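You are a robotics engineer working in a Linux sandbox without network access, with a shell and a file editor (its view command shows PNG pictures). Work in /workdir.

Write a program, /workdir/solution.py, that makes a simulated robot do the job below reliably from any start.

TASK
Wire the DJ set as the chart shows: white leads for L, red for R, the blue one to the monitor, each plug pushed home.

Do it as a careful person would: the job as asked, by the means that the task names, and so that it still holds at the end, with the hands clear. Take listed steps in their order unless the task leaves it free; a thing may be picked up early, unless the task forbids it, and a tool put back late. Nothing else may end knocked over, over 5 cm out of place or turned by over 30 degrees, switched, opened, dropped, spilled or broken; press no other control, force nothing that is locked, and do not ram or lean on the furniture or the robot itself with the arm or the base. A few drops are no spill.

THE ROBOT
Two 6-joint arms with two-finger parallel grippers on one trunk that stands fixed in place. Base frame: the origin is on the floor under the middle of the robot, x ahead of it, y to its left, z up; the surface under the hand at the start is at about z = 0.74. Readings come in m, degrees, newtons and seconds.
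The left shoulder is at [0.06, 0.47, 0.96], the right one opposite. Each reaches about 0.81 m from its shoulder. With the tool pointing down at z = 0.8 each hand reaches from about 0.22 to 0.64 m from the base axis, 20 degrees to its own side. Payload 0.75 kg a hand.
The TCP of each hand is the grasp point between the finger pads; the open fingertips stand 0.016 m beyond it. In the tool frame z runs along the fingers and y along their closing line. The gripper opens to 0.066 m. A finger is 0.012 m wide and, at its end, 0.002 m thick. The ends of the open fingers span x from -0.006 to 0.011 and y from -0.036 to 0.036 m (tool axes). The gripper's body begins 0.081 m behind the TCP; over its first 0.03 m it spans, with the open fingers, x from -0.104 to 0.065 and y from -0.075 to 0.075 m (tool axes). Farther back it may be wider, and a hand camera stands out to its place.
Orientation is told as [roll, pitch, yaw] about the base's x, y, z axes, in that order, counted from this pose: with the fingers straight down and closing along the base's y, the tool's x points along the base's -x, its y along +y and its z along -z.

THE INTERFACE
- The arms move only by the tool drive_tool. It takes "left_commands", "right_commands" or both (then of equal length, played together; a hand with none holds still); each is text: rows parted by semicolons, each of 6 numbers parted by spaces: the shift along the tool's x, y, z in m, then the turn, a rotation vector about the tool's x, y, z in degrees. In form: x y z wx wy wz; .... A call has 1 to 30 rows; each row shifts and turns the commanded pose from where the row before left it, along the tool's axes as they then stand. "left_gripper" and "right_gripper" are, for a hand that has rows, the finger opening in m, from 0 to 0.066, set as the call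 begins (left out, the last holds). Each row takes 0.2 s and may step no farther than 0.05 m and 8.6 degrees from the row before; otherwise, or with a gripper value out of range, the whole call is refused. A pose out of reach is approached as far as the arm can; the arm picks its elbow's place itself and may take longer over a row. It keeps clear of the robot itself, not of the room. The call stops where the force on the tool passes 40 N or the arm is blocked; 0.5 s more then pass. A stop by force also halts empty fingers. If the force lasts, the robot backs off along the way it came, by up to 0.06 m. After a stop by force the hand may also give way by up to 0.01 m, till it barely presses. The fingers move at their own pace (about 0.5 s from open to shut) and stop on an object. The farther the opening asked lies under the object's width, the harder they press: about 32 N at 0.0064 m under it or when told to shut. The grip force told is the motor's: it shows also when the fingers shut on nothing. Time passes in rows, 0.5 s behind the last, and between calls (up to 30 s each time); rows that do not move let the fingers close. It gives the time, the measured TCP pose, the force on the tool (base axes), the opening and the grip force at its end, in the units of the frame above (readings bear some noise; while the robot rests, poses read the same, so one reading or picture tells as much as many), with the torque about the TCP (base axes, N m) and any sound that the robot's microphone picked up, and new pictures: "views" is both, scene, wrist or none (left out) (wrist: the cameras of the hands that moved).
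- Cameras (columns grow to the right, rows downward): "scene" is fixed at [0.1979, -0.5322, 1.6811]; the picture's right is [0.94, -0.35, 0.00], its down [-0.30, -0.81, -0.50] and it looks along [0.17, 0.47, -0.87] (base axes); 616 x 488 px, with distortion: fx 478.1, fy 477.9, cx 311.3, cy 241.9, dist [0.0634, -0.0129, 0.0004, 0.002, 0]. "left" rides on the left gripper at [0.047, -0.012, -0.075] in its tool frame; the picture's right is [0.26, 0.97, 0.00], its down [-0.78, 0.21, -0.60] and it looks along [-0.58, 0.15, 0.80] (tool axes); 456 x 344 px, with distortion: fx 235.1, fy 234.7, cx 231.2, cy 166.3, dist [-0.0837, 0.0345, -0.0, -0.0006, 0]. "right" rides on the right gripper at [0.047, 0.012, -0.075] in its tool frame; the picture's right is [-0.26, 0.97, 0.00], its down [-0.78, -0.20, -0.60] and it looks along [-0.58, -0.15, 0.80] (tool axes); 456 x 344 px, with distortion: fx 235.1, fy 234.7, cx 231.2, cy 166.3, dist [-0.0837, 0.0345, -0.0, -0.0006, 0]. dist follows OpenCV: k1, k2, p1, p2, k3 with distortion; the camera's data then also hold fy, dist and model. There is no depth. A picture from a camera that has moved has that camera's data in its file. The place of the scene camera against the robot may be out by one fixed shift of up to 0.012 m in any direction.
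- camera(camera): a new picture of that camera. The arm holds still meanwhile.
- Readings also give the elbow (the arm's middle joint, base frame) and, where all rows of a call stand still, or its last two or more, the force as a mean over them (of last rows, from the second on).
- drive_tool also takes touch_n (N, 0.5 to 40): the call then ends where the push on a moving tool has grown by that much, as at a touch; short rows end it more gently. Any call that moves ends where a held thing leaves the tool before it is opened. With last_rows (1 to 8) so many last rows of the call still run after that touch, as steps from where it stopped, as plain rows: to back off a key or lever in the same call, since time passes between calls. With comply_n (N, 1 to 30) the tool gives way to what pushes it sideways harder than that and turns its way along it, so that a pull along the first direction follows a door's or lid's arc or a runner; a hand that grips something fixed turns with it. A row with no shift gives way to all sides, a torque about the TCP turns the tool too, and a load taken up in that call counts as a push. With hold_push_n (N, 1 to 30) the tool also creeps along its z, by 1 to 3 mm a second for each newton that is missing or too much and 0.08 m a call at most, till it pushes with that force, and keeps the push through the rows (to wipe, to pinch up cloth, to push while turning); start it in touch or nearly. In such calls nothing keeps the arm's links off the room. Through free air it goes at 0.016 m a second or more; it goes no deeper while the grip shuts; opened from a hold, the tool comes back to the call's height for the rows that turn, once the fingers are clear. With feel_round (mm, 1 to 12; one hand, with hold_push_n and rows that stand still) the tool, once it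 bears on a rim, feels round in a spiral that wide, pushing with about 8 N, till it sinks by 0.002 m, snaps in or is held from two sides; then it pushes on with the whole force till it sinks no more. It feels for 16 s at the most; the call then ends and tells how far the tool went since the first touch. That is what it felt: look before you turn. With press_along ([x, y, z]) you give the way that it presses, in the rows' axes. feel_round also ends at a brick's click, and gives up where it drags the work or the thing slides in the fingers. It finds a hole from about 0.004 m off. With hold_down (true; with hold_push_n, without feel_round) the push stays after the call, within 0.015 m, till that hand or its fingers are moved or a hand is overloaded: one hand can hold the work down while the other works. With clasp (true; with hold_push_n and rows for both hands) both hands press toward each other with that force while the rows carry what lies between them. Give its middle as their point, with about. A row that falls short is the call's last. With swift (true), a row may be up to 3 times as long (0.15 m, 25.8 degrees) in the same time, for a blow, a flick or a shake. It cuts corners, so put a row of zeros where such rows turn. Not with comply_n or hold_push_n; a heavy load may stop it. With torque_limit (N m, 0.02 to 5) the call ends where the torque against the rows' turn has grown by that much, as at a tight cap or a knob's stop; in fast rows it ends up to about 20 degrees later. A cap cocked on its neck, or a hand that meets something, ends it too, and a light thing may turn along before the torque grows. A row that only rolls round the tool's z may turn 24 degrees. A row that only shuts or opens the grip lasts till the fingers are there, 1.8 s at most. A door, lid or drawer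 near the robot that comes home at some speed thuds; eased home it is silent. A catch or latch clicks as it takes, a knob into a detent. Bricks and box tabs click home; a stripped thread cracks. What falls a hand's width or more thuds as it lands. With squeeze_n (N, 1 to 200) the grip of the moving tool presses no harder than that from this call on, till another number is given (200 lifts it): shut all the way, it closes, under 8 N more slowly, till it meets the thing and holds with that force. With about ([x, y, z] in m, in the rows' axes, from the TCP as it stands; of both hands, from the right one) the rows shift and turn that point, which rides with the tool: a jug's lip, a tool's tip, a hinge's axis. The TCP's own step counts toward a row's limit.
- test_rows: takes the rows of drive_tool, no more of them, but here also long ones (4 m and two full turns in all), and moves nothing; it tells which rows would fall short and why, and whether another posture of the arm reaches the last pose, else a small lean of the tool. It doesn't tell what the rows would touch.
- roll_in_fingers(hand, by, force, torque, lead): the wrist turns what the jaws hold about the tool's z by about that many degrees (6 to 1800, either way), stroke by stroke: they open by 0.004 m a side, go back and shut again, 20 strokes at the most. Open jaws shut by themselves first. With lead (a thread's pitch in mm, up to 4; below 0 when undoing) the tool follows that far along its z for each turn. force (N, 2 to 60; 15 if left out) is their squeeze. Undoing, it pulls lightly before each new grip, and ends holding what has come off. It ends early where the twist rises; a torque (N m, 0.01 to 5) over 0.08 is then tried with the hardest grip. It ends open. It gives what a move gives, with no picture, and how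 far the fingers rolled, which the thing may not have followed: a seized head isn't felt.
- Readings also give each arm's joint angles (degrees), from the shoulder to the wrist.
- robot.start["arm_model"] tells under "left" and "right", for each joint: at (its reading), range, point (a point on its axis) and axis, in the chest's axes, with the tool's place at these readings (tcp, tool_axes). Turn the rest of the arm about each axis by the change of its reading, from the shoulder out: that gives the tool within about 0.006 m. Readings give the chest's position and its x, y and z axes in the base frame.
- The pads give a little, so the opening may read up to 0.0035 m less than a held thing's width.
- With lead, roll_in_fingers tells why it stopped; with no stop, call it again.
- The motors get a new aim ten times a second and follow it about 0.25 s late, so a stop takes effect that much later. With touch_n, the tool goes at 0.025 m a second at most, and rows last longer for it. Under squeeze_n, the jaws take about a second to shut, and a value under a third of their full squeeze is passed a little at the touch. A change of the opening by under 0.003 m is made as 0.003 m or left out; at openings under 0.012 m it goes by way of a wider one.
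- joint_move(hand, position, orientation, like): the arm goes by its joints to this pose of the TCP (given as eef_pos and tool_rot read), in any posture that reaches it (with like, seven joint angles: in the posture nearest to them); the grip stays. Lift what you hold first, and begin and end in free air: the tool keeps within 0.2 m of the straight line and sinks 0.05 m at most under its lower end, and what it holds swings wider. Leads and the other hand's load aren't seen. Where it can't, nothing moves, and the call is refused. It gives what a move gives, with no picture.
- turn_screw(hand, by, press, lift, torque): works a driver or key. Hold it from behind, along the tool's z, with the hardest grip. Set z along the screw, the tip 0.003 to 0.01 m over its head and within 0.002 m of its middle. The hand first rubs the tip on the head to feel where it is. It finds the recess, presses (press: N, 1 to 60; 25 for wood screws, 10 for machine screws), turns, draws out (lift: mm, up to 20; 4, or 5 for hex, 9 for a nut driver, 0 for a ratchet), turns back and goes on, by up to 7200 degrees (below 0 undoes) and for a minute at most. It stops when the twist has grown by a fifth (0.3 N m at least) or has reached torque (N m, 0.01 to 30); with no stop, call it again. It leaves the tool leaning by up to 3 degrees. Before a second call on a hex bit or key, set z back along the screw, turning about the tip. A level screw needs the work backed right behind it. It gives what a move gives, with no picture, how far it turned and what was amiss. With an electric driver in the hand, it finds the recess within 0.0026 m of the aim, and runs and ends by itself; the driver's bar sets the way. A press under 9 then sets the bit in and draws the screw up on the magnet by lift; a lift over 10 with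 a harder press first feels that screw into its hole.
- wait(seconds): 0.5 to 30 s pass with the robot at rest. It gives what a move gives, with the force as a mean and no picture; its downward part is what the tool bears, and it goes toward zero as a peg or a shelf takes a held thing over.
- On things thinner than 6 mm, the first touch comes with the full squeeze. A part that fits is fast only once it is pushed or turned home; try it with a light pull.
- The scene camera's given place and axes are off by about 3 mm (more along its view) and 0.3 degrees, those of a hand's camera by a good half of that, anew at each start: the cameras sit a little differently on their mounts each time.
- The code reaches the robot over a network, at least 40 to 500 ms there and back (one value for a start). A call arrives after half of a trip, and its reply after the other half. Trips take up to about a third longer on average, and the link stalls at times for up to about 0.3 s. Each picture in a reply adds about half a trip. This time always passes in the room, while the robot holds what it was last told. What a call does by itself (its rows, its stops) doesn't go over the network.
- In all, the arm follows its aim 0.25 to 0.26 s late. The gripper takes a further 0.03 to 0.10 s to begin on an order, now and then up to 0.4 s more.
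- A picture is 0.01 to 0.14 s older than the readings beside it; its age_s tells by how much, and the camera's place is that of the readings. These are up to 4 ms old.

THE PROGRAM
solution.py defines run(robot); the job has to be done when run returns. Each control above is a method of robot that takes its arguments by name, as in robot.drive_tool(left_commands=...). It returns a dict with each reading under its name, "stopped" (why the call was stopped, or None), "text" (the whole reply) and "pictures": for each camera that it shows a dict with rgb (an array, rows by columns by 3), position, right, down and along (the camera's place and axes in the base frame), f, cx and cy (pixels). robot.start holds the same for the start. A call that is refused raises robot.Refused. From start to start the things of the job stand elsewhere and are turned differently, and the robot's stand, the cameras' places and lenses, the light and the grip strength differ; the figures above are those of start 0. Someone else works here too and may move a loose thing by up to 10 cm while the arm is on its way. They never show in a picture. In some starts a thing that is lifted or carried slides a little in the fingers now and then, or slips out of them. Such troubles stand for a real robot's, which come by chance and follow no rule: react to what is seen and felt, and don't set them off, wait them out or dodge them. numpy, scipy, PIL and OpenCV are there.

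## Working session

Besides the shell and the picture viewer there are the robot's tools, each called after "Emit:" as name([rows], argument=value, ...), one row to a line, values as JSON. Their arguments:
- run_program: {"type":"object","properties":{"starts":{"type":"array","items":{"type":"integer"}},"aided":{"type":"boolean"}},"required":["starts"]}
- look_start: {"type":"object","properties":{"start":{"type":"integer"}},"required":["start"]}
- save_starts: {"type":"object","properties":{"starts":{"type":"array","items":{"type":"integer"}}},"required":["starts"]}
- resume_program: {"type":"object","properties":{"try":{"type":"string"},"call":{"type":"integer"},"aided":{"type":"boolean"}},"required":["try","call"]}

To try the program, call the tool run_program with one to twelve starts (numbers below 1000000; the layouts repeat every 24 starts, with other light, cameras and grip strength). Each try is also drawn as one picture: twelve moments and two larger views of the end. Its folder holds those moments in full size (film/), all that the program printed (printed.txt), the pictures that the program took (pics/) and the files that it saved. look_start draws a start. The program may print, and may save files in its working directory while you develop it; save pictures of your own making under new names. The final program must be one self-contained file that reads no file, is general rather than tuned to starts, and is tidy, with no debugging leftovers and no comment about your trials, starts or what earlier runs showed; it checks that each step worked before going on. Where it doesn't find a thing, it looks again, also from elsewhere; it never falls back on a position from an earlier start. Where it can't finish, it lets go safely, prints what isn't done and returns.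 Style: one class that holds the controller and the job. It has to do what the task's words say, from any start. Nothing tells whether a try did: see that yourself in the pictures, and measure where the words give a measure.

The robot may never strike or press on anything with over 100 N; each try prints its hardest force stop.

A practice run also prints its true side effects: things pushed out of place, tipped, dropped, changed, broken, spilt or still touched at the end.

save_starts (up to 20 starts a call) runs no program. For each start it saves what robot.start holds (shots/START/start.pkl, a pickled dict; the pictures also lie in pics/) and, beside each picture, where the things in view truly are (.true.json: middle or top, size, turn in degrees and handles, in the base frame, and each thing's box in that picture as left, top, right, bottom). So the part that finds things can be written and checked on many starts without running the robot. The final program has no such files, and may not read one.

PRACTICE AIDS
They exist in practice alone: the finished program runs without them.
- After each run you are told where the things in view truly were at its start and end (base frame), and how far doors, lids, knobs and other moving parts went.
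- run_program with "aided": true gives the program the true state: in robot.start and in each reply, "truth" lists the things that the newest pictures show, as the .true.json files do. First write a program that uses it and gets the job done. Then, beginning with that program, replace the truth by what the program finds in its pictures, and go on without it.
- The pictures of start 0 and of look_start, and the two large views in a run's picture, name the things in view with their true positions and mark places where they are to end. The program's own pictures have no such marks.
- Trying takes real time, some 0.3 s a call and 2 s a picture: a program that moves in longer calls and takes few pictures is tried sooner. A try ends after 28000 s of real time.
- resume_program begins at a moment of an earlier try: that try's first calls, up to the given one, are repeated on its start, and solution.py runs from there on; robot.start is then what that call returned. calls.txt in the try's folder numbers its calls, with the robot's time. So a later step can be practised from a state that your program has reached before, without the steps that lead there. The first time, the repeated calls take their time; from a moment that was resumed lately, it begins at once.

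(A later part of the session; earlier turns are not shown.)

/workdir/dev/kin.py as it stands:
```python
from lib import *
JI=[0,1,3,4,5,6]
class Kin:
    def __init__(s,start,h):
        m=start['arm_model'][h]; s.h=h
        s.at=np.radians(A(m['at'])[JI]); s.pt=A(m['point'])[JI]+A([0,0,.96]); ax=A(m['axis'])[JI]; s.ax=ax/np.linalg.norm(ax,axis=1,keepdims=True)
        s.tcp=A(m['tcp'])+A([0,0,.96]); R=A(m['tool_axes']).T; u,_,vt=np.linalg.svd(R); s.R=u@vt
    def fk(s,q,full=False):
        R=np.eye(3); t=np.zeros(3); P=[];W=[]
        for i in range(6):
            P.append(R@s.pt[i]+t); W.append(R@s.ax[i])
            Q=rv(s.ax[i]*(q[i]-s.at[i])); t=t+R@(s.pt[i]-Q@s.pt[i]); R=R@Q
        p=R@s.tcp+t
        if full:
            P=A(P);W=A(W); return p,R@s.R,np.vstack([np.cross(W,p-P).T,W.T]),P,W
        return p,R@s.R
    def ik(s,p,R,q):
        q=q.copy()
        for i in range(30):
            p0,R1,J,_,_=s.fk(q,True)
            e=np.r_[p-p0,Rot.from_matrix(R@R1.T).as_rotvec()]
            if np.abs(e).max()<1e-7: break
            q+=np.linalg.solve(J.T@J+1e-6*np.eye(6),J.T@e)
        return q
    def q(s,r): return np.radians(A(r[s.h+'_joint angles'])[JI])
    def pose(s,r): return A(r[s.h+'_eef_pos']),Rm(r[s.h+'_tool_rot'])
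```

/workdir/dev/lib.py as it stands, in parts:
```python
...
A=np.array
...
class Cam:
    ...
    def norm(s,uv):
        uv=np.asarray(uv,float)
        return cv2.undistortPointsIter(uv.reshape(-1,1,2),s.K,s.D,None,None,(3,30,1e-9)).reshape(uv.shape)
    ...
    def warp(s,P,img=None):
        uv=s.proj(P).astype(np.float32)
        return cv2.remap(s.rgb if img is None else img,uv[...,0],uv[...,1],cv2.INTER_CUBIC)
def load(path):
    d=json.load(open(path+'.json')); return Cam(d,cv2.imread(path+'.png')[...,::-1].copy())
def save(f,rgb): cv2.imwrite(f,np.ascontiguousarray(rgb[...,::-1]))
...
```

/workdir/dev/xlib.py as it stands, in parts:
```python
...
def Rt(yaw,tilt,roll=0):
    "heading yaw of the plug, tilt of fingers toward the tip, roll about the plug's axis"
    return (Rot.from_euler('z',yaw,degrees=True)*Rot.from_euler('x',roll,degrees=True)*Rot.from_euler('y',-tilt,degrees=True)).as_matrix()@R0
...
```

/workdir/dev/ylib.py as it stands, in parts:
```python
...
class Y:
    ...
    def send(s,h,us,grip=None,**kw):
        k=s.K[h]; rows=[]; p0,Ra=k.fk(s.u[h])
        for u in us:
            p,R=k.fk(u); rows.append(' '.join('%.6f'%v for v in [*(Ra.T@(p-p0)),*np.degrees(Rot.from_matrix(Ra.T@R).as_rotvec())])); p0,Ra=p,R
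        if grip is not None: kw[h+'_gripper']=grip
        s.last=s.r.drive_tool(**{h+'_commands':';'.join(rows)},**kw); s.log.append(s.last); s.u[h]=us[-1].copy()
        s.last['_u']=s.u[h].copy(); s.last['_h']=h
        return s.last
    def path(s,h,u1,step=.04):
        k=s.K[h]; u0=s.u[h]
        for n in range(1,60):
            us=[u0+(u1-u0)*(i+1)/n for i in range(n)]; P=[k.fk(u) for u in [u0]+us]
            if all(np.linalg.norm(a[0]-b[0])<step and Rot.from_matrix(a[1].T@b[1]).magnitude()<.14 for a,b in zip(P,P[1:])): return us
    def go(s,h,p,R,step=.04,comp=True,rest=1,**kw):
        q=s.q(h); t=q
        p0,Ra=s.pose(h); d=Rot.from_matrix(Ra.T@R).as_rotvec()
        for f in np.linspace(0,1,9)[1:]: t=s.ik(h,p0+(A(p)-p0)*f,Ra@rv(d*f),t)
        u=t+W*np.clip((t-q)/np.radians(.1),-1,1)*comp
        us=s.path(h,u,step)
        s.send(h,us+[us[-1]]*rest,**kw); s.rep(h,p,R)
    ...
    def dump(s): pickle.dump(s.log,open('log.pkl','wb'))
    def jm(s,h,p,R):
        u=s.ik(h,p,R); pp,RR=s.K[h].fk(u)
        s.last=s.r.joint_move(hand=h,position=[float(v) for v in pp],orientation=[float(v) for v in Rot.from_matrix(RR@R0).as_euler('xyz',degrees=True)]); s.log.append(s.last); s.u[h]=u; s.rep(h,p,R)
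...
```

View /workdir/v/b.png

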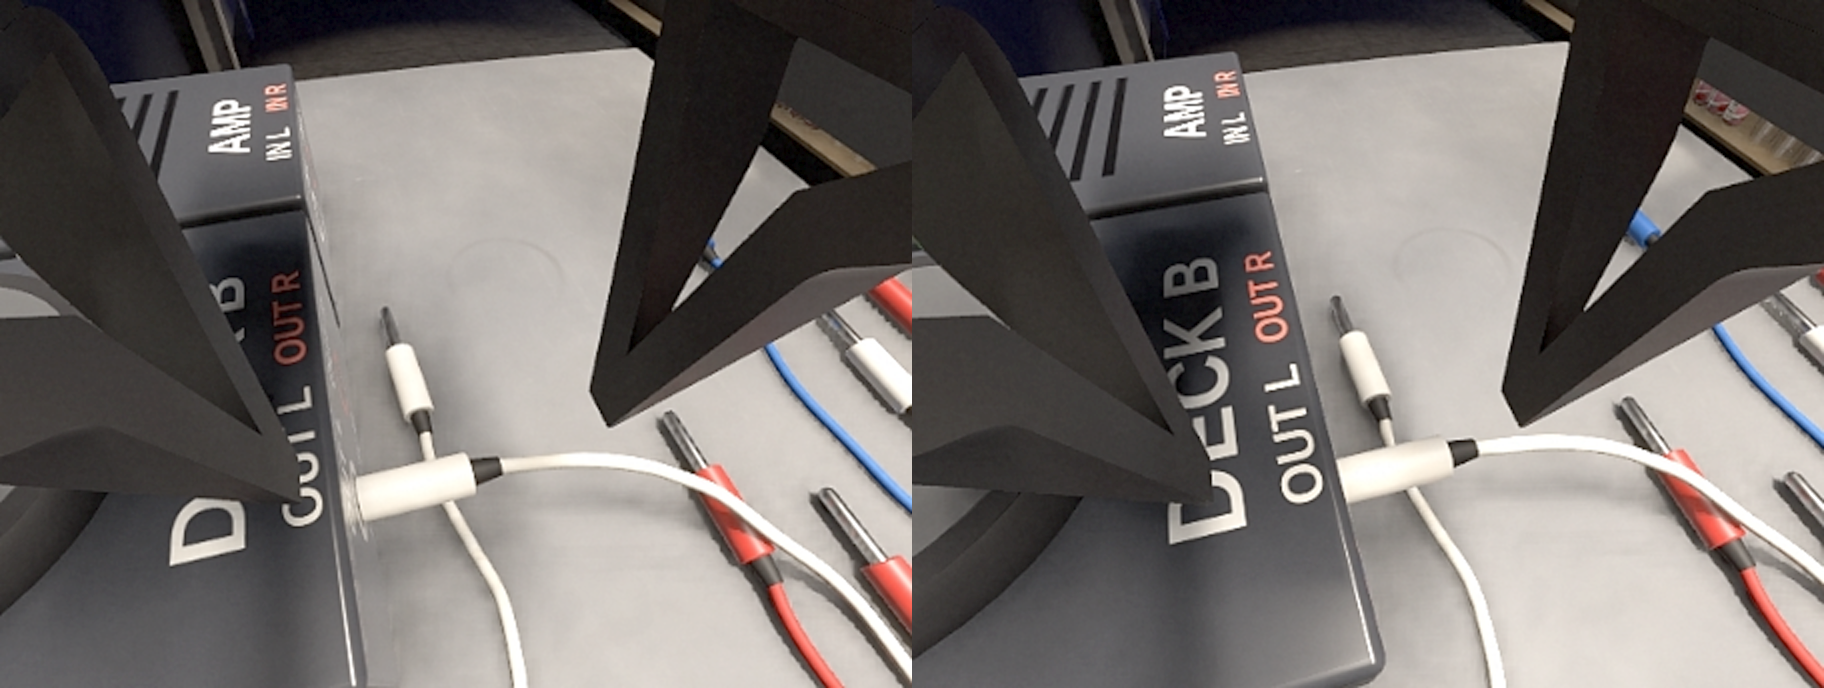

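```bash
cd /workdir; python3 - <<'E'
import pickle,cv2,numpy as np
ims=[]
for s in range(24):
    d=pickle.load(open(f'shots/{s}/start.pkl','rb'))
    im=np.ascontiguousarray(d['pictures']['right']['rgb'][::-1,::-1,::-1]); im=cv2.resize(im,(320,241),interpolation=cv2.INTER_AREA); cv2.putText(im,str(s),(5,20),0,.7,(0,255,255),2); ims.append(im)
cv2.imwrite('v/a.png',np.vstack([np.hstack(ims[i:i+6]) for i in range(0,24,6)]))
E
```

```text
(no output)
```

View /workdir/v/a.png

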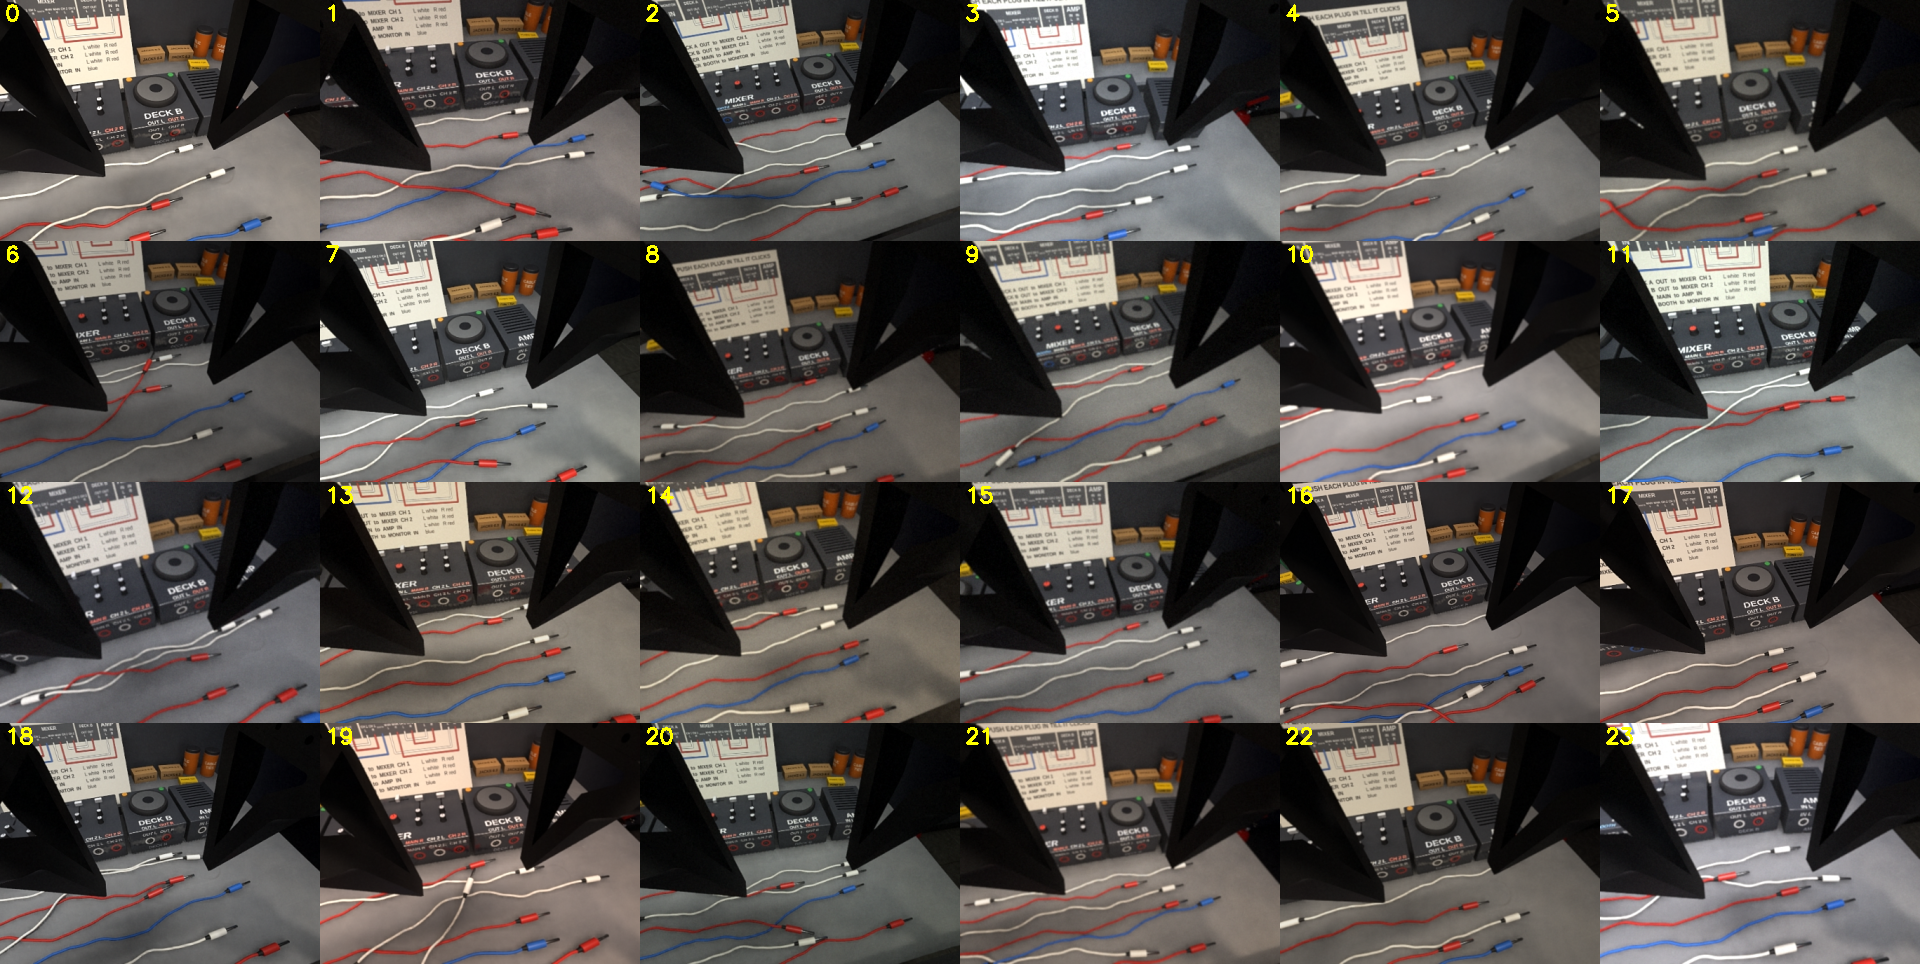

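```bash
cd /workdir; python3 - <<'E'
import pickle,cv2,numpy as np
L=pickle.load(open('runs/009_start0/log.pkl','rb'))
M=pickle.load(open('runs/007_start0/log.pkl','rb'))
def f(r):
    i=cv2.resize(np.ascontiguousarray(r['pictures']['right']['rgb'][::-1,::-1,::-1]),None,fx=2,fy=2,interpolation=cv2.INTER_CUBIC)
    i=(255*np.clip(i/160,0,1)**.5).astype(np.uint8)
    for x in range(0,912,100): cv2.line(i,(x,0),(x,8),(0,255,255),1); cv2.putText(i,str(x),(x+2,20),0,.4,(0,255,255),1)
    for x in range(0,688,100): cv2.line(i,(0,x),(8,x),(0,255,255),1); cv2.putText(i,str(x),(10,x+4),0,.4,(0,255,255),1)
    print(r['right_opening']); return i
cv2.imwrite('v/b.png',np.vstack([np.hstack([f(L[-1]),f(L[-3])]),np.hstack([f(M[6]),f(M[13])])]))
E
```

```text
0.0655
0.0396
0.04
0.0126
```

View /workdir/v/b.png

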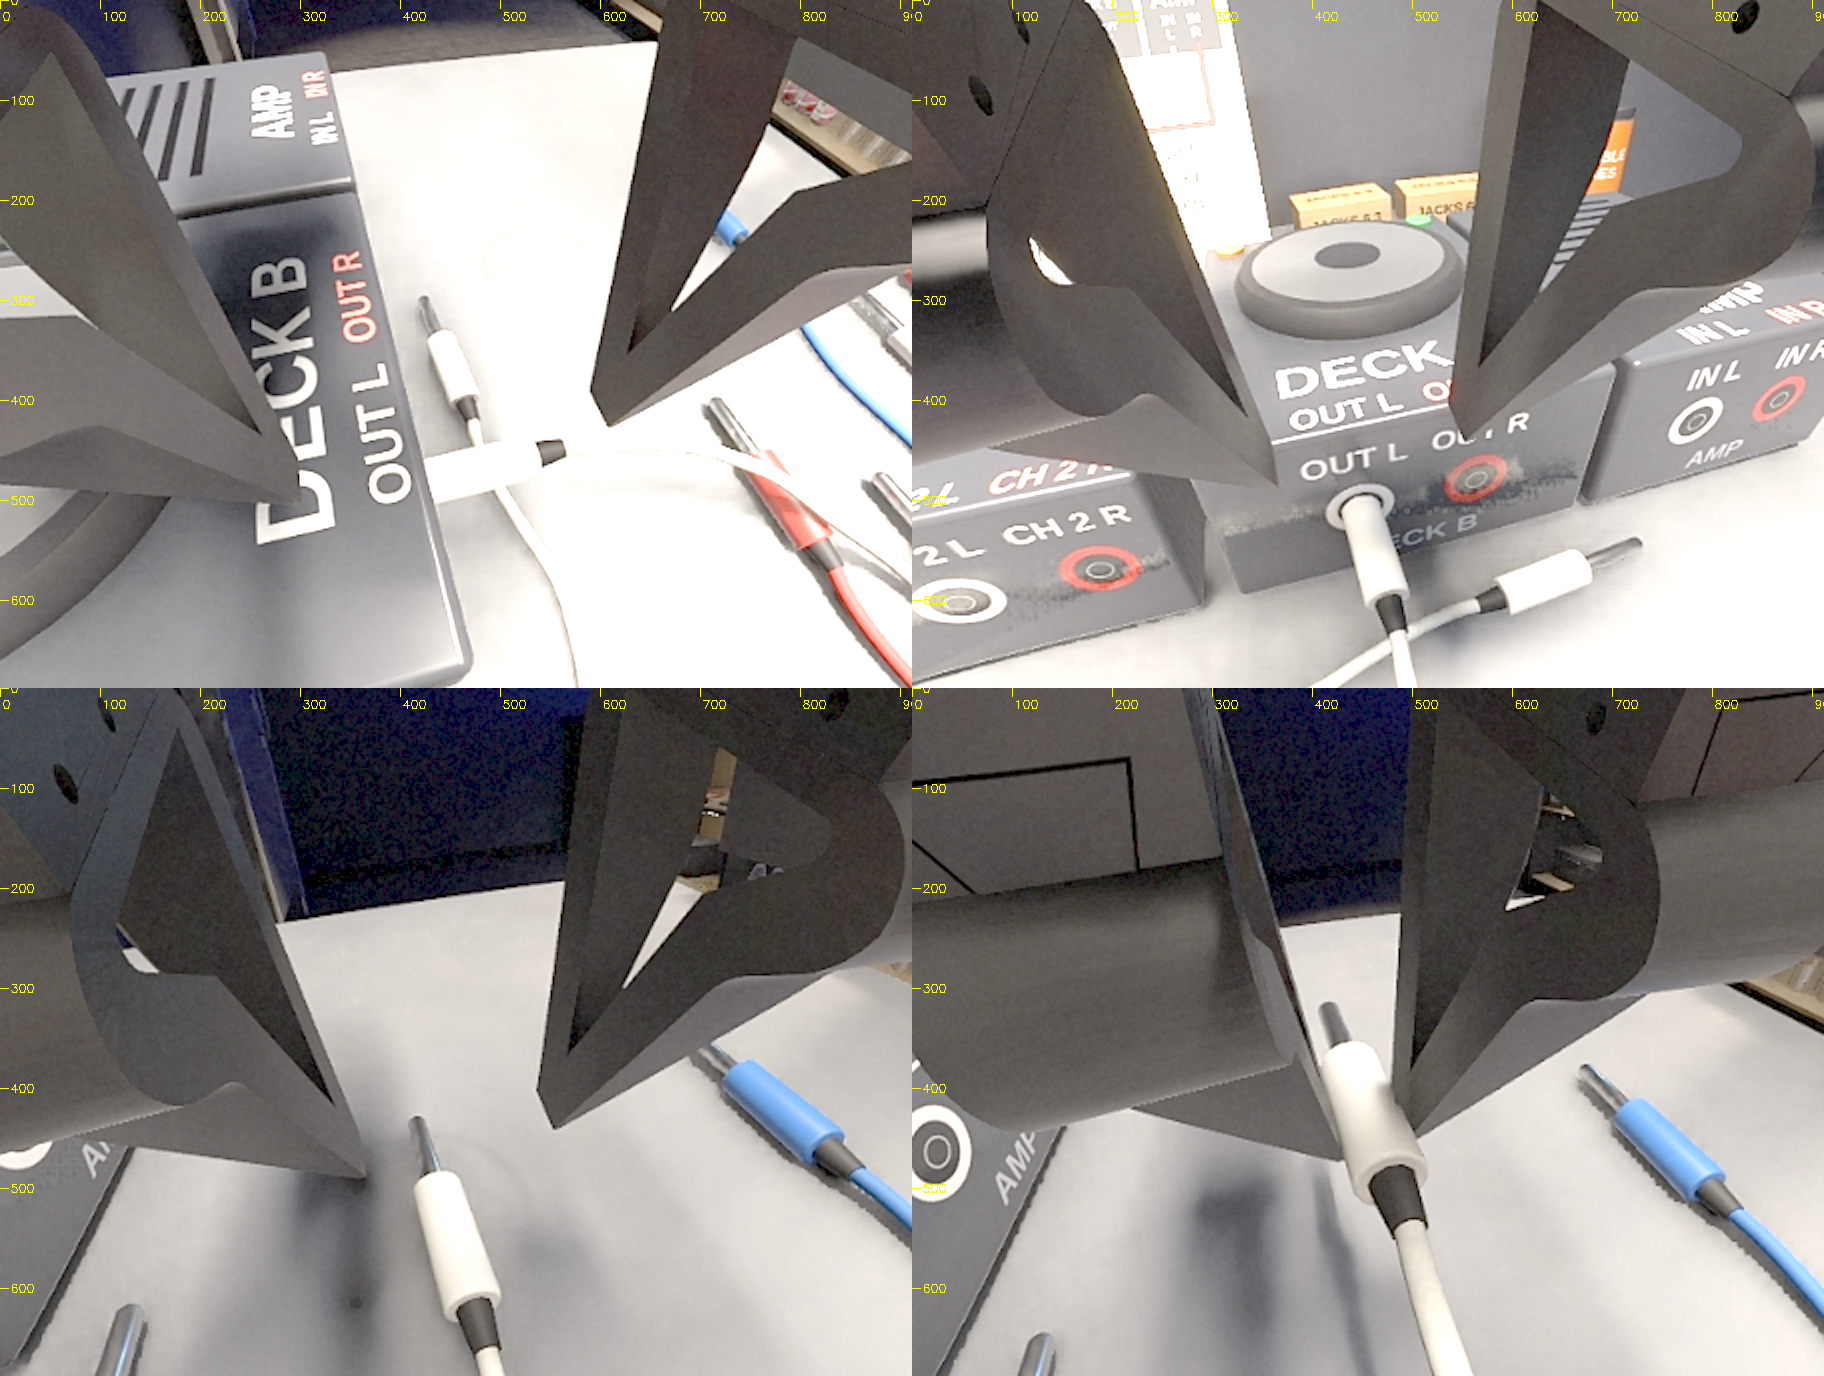

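```bash
cd /workdir/dev; python3 - <<'E'
from kin import *
np.set_printoptions(suppress=True,linewidth=200,precision=1)
L=pickle.load(open('../runs/009_start0/log.pkl','rb'))
s0=pickle.load(open('../shots/0/start.pkl','rb')); k=Kin(s0,'right')
r=L[-1]; c=Cam(r['pictures']['right']); p,R=k.pose(r)
mp=R.T@(c.p-p); mR=R.T@c.R; print(mp*1000,mR.round(3).tolist())
def ray(x,y): return mR@np.r_[c.norm(A([455-(x/2-.25),343-(y/2-.25)])),1]
def ony(x,y,Y): d=ray(x,y); return (mp+d*(Y-mp[1])/d[1])*1000
def tri(obs,sg):
    M=np.zeros((3,3));b=np.zeros(3)
    for x,y,o in obs:
        d=ray(x,y); d/=np.linalg.norm(d); P=np.eye(3)-np.outer(d,d); M+=P; b+=P@(mp-A([0,sg*o/2000,0]))
    return np.linalg.solve(M,b)*1000
print('tipnear',tri([(609,426,65.5),(555,440,39.6)],-1),ony(609,426,-.03275))
print('tipfar',tri([(591,390,65.5),(538,403,39.6)],-1),ony(591,390,-.03275))
print('notch',tri([(820,272,65.5),(734,290,39.6),(622,312,12.6)],-1))
print('ltip',tri([(301,502,65.5),(365,487,39.6)],1),ony(301,502,.03275))
print('lnotch',tri([(115,425,65.5),(233,394,39.6)],1))
print('l back',tri([(78,448,39.6),(215,417,12.6)],1))
print('r back',tri([(855,272,39.6),(740,298,12.6)],-1))
print('hole',tri([(835,17,39.6),(684,30,12.6)],-1))
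for x,y,o in [(664,0,65.5),(628,200,65.5),(587,0,39.6),(563,200,39.6),(505,0,12.6)]: print(ony(x,y,-o/2000))
for x,y,o in [(70,40,65.5),(165,200,65.5),(266,400,65.5)]: print(ony(x,y,o/2000))
for h in ('left','right'):
    m=s0['arm_model'][h]; print(h,m)
E
```

```text
[ 47.1  11.4 -75.1] [[-0.257, -0.775, -0.577], [0.966, -0.207, -0.152], [-0.001, -0.597, 0.803]]
tipnear [ 9.2 -2.7 17.3] [ 11.4 -32.8  12. ]
tipfar [ 0.6 -1.7 15. ] [  2.3 -32.8  11.7]
notch [ 20.1  -8.6 -38.2]
ltip [ 9.3 -0.9 16.6] [ 7.6 32.8 20.6]
lnotch [ 15.3   7.7 -31.3]
l back [ 19.3  22.1 -34. ]
r back [ 25.9 -15.5 -44.6]
hole [ 14.1  -8.9 -62.7]
[-13.3 -32.8 -56.3]
[ -7.2 -32.8 -30.5]
[ -9.4 -19.8 -58.1]
[ -5.2 -19.8 -34. ]
[  0.2  -6.3 -61.5]
[ -7.7  32.8 -59.5]
[ -9.   32.8 -41.5]
[-4.6 32.8 -0.9]
left {'at': [52.42, 19.21, 0.0, 71.85, 0.06, 89.76, 52.35], 'range': [[-175.0, 175.0], [-104.0, 70.0], [0.0, 0.0], [2.0, 178.0], [-175.0, 175.0], [-105.0, 126.0], [-175.0, 175.0]], 'point': [[0.06, 0.47, -0.0481], [0.06, 0.47, 0.0], [0.06, 0.47, 0.0], [0.1545, 0.3472, 0.2637], [0.2764, 0.1887, 0.26], [0.3374, 0.1095, 0.2582], [0.3364, 0.1106, 0.1535]], 'axis': [[0.0, 0.0, -1.0], [0.7925, 0.6099, 0.0], [0.0, 0.0, 0.0], [0.7925, 0.6099, 0.0], [-0.6098, 0.7924, 0.0184], [0.7925, 0.6099, -0.001], [0.0094, -0.0106, 0.9999]], 'slides': [False, False, False, False, False, False, False], 'tcp': [0.3356, 0.1116, 0.0585], 'tool_axes': [[-1.0, 0.0004, 0.0086], [0.0005, 0.9999, 0.0106], [-0.0086, 0.0106, -0.9999]]}
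right {'at': [41.01, 9.19, 0.0, 85.5, 0.09, 85.92, 40.86], 'range': [[-175.0, 175.0], [-104.0, 70.0], [0.0, 0.0], [2.0, 178.0], [-175.0, 175.0], [-105.0, 126.0], [-175.0, 175.0]], 'point': [[0.06, -0.47, -0.048], [0.06, -0.47, 0.0], [0.06, -0.47, 0.0], [0.1405, -0.4, 0.2866], [0.2909, -0.2692, 0.2703], [0.3662, -0.2038, 0.2621], [0.3652, -0.2044, 0.1574]], 'axis': [[0.0, 0.0, 1.0], [-0.6561, 0.7547, 0.0], [0.0, 0.0, 0.0], [-0.6561, 0.7547, 0.0], [0.7521, 0.6539, -0.0817], [-0.656, 0.7547, 0.0016], [-0.009, -0.0058, -0.9999]], 'slides': [False, False, False, False, False, False, False], 'tcp': [0.3644, -0.205, 0.0624], 'tool_axes': [[-1.0, -0.0016, 0.0082], [-0.0016, 1.0, -0.0057], [-0.0082, -0.0058, -1.0]]}
```

```bash
cd /workdir; cat > solution.py <<'E'
import sys; sys.path.insert(0,'/workdir/dev')
from ylib import *
def run(robot):
    y=Y(robot,dict(left=[.33,.62,.17,-.75,-1.23,1.82],right=[.9,.95,-.62,-3.15,.11,.53]))
    y.jm('left',A([.33,.22,1.0]),Rt(-90,25))
    y.jm('right',A([.33,-.08,.90]),Rt(0,0))
    y.go('left',A([.33,.14,.92]),Rt(-90,45),views='both')
    for yaw,g in [(0,.066),(0,.02),(45,.02),(90,.02),(90,.066),(-90,.066),(-90,.02)]:
        y.go('right',A([.33,-.08,.90]),Rt(yaw,0),grip=g,rest=3)
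        y.send('left',[y.u['left']],views='both')
    y.dump()
E
```

```text
(no output)
```

Emit:
run_program(starts=[0])

```text
start 0: the program ran to its end; ended at 34 s after 17 calls; force stops 0; side effects: none; picture: runs/010_start0/film.png
truly, at the start (base frame, m): white lead middle [0.482, -0.047, 0.743]; white plug middle [0.465, 0.237, 0.747], turned 8.0 degrees; white plug middle [0.499, -0.33, 0.747], turned 8.0 degrees; red lead middle [0.387, 0.043, 0.743]; red plug middle [0.376, 0.326, 0.747], turned 33.0 degrees; red plug middle [0.389, -0.238, 0.747], turned 7.0 degrees; white lead middle [0.395, -0.094, 0.744]; white plug middle [0.355, 0.187, 0.747], turned 12.0 degrees; white plug middle [0.421, -0.378, 0.747], turned -176.0 degrees; red lead middle [0.335, 0.096, 0.743]; red plug middle [0.328, 0.38, 0.747], turned 176.0 degrees; red plug middle [0.342, -0.188, 0.747], turned 177.0 degrees; blue lead middle [0.307, -0.113, 0.743]; blue plug middle [0.311, 0.172, 0.747], turned 0.0 degrees; blue plug middle [0.31, -0.396, 0.747], turned 178.0 degrees; white lead middle [0.282, 0.008, 0.743]
truly, at the end (base frame, m): white lead middle [0.482, -0.047, 0.743]; white plug middle [0.465, 0.237, 0.747], turned 8.0 degrees; white plug middle [0.499, -0.33, 0.747], turned 8.0 degrees; red lead middle [0.387, 0.043, 0.743]; red plug middle [0.376, 0.326, 0.747], turned 33.0 degrees; red plug middle [0.389, -0.238, 0.747], turned 7.0 degrees; white lead middle [0.395, -0.094, 0.744]; white plug middle [0.421, -0.378, 0.747], turned -176.0 degrees; red lead middle [0.335, 0.096, 0.743]; red plug middle [0.328, 0.38, 0.747], turned 176.0 degrees; red plug middle [0.342, -0.188, 0.747], turned 177.0 degrees; blue lead middle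 [0.307, -0.113, 0.743]; blue plug middle [0.31, -0.396, 0.747], turned 178.0 degrees; white lead middle [0.282, 0.008, 0.743]; white plug middle [0.29, 0.292, 0.747], turned 1.0 degrees; white plug middle [0.272, -0.276, 0.747], turned 171.0 degrees
```

```bash
cd /workdir/dev; python3 - <<'E'
from kin import *
L=pickle.load(open('../runs/010_start0/log.pkl','rb'))
K={h:Kin(L[0],h) for h in('left','right')}
dq=dict(left=np.radians([.33,.62,.17,-.75,-1.23,1.82]),right=np.radians([.9,.95,-.62,-3.15,.11,.53]))
ims=[]
for i in (5,7,9,11,13,17):
    r=L[i]; c=Cam(r['pictures']['left']); k=K['left']; p,R=k.pose(r); mp=R.T@(c.p-p); mR=R.T@c.R
    p,R=k.fk(k.ik(p,R,k.q(r))+dq['left']); c.p=p+R@mp; c.R=R@mR
    k=K['right']; p,R=k.fk(k.ik(*k.pose(r),k.q(r))+dq['right'])
    X,Z=np.meshgrid(np.arange(-.13,.13,.0005),np.arange(.22,-.04,-.0005))
    im=c.warp(np.stack([p[0]+X,p[1]+X*0,p[2]+Z],-1)); im=(255*np.clip(im/160,0,1)**.5).astype(np.uint8)
    for t in range(-120,130,20): cv2.line(im,(260+t*2,0),(260+t*2,520),(255,255,0) if t==0 else (90,90,0),1)
    for t in range(-20,220,20): cv2.line(im,(0,440-t*2),(520,440-t*2),(255,255,0) if t==0 else (90,90,0),1)
    ims.append(im)
save('../v/a.png',np.vstack([np.hstack(ims[:3]),np.hstack(ims[3:])]))
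E
```

```text
(no output)
```

View /workdir/v/a.png

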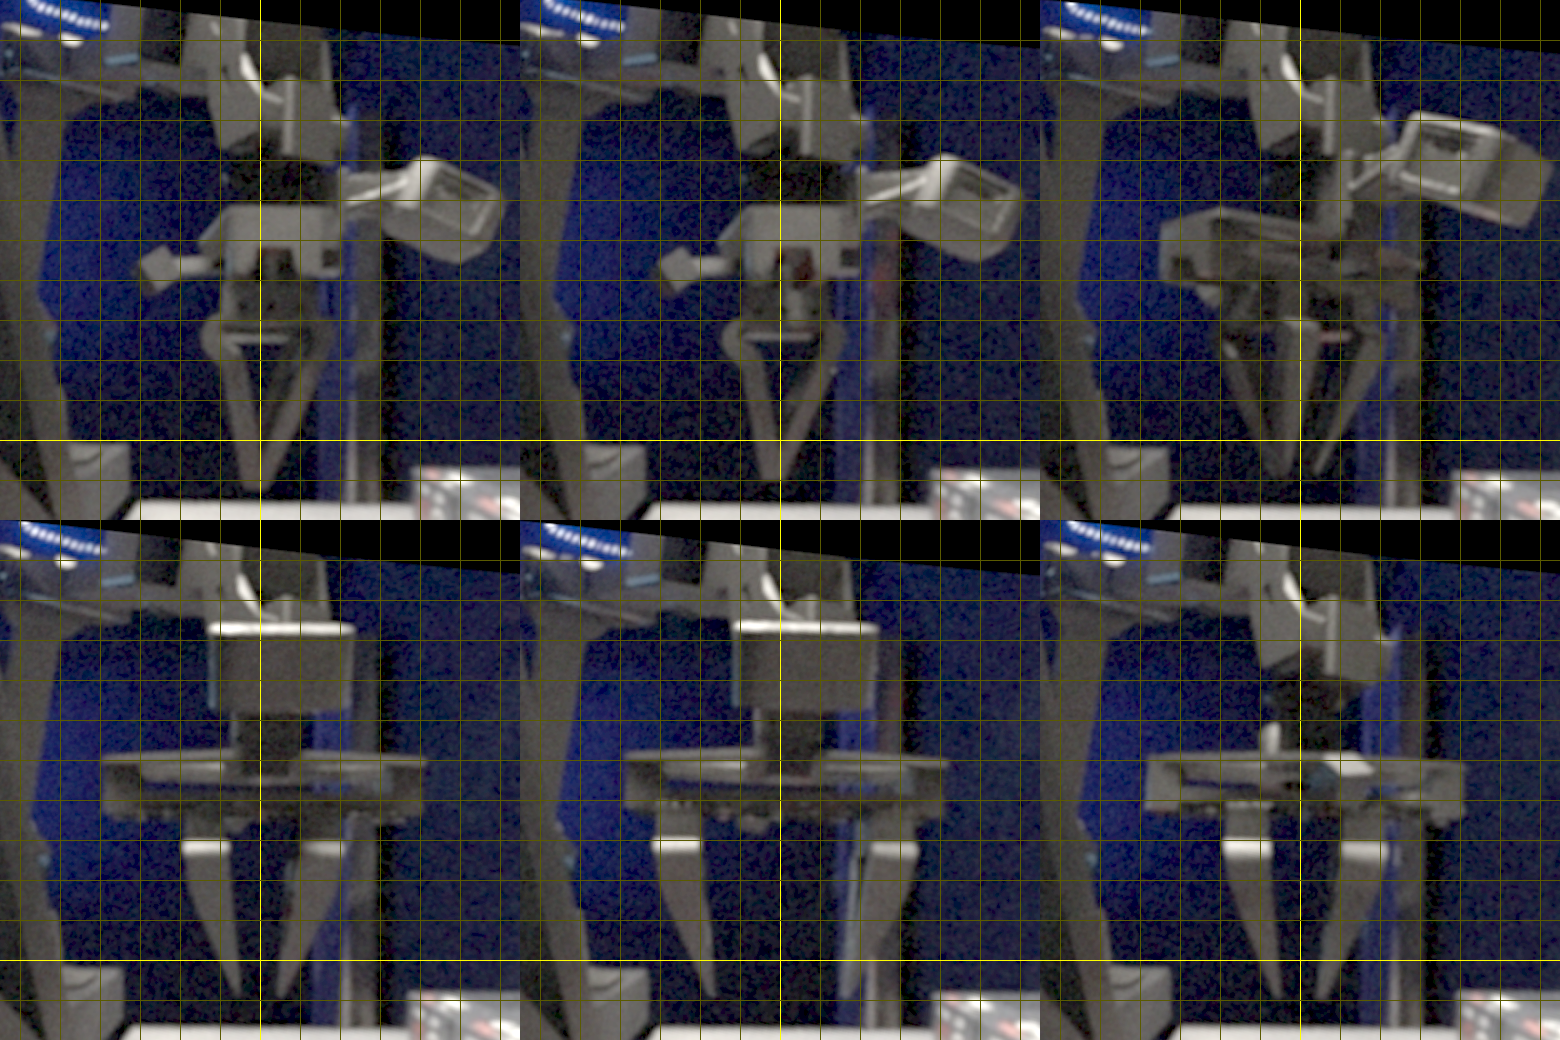

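```bash
cd /workdir/dev; python3 - <<'E'
from kin import *
s0=pickle.load(open('../shots/0/start.pkl','rb'))
K={h:Kin(s0,h) for h in('left','right')}
dq=dict(left=np.radians([.33,.62,.17,-.75,-1.23,1.82]),right=np.radians([.9,.95,-.62,-3.15,.11,.53]))
def cam(r,h):
    c=Cam(r['pictures'][h]); k=K[h]; p,R=k.pose(r); mp=R.T@(c.p-p); mR=R.T@c.R
    p,R=k.fk(k.ik(p,R,k.q(r))+dq[h]); c.p=p+R@mp; c.R=R@mR; return c
L=pickle.load(open('../runs/009_start0/log.pkl','rb'))
M=pickle.load(open('../runs/007_start0/log.pkl','rb'))
def view(c,C,d):
    d=A(d,float); d/=np.linalg.norm(d); n=np.cross(d,c.p-C); n/=np.linalg.norm(n)
    T,S=np.meshgrid(np.arange(-.05,.05,.0001),np.arange(.015,-.015,-.0001))
    im=c.warp(C+T[...,None]*d+S[...,None]*n); im=(255*np.clip(im/255,0,1)**.7).astype(np.uint8)
    for t in range(0,1000,100): cv2.line(im,(t,0),(t,40),(255,255,0),1); cv2.line(im,(t,260),(t,300),(255,255,0),1)
    for t in range(0,300,50): cv2.line(im,(0,t),(20,t),(255,255,0),1)
    v=(c.p-C)/np.linalg.norm(c.p-C); print(np.linalg.norm(c.p-C),np.degrees(np.arcsin(v@d)))
    return im
ims=[view(cam(L[-2],'right'),A([.517,-.256,.785]),[1,0,0]),view(cam(L[-2],'right'),A([.389,-.238,.747]),[0.1,-1,0]),view(cam(M[6],'right'),A([.421,-.378,.747]),[0.1,-1,0]),view(cam(L[-3],'right'),A([.499,-.33,.747]),[0.1,-1,0])]
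c=cam(M[17],'right')
Y,Z=np.meshgrid(np.arange(.025,-.025,-.0001),np.arange(.02,-.02,-.0001))
out=[]
for r,y in ((M[17],-.2529),(M[19],-.2529),(L[-3],-.30)):
    im=cam(r,'right').warp(np.stack([Y*0+.527,Y+y,Z+.783],-1)); im=(255*np.clip(im/255,0,1)**.7).astype(np.uint8)
    for t in range(0,500,50): cv2.line(im,(t,0),(t,15),(255,255,0),1); cv2.line(im,(0,t),(15,t),(255,255,0),1)
    out.append(im)
save('../v/a.png',np.hstack([np.vstack(ims),np.vstack(out)]))
E
```

```text
0.14986709391145428 -2.126960697012464
0.21866638342395164 -6.388517629487918
0.132218512462545 -37.03216704549593
0.21260812279563807 -26.581357771278206
```

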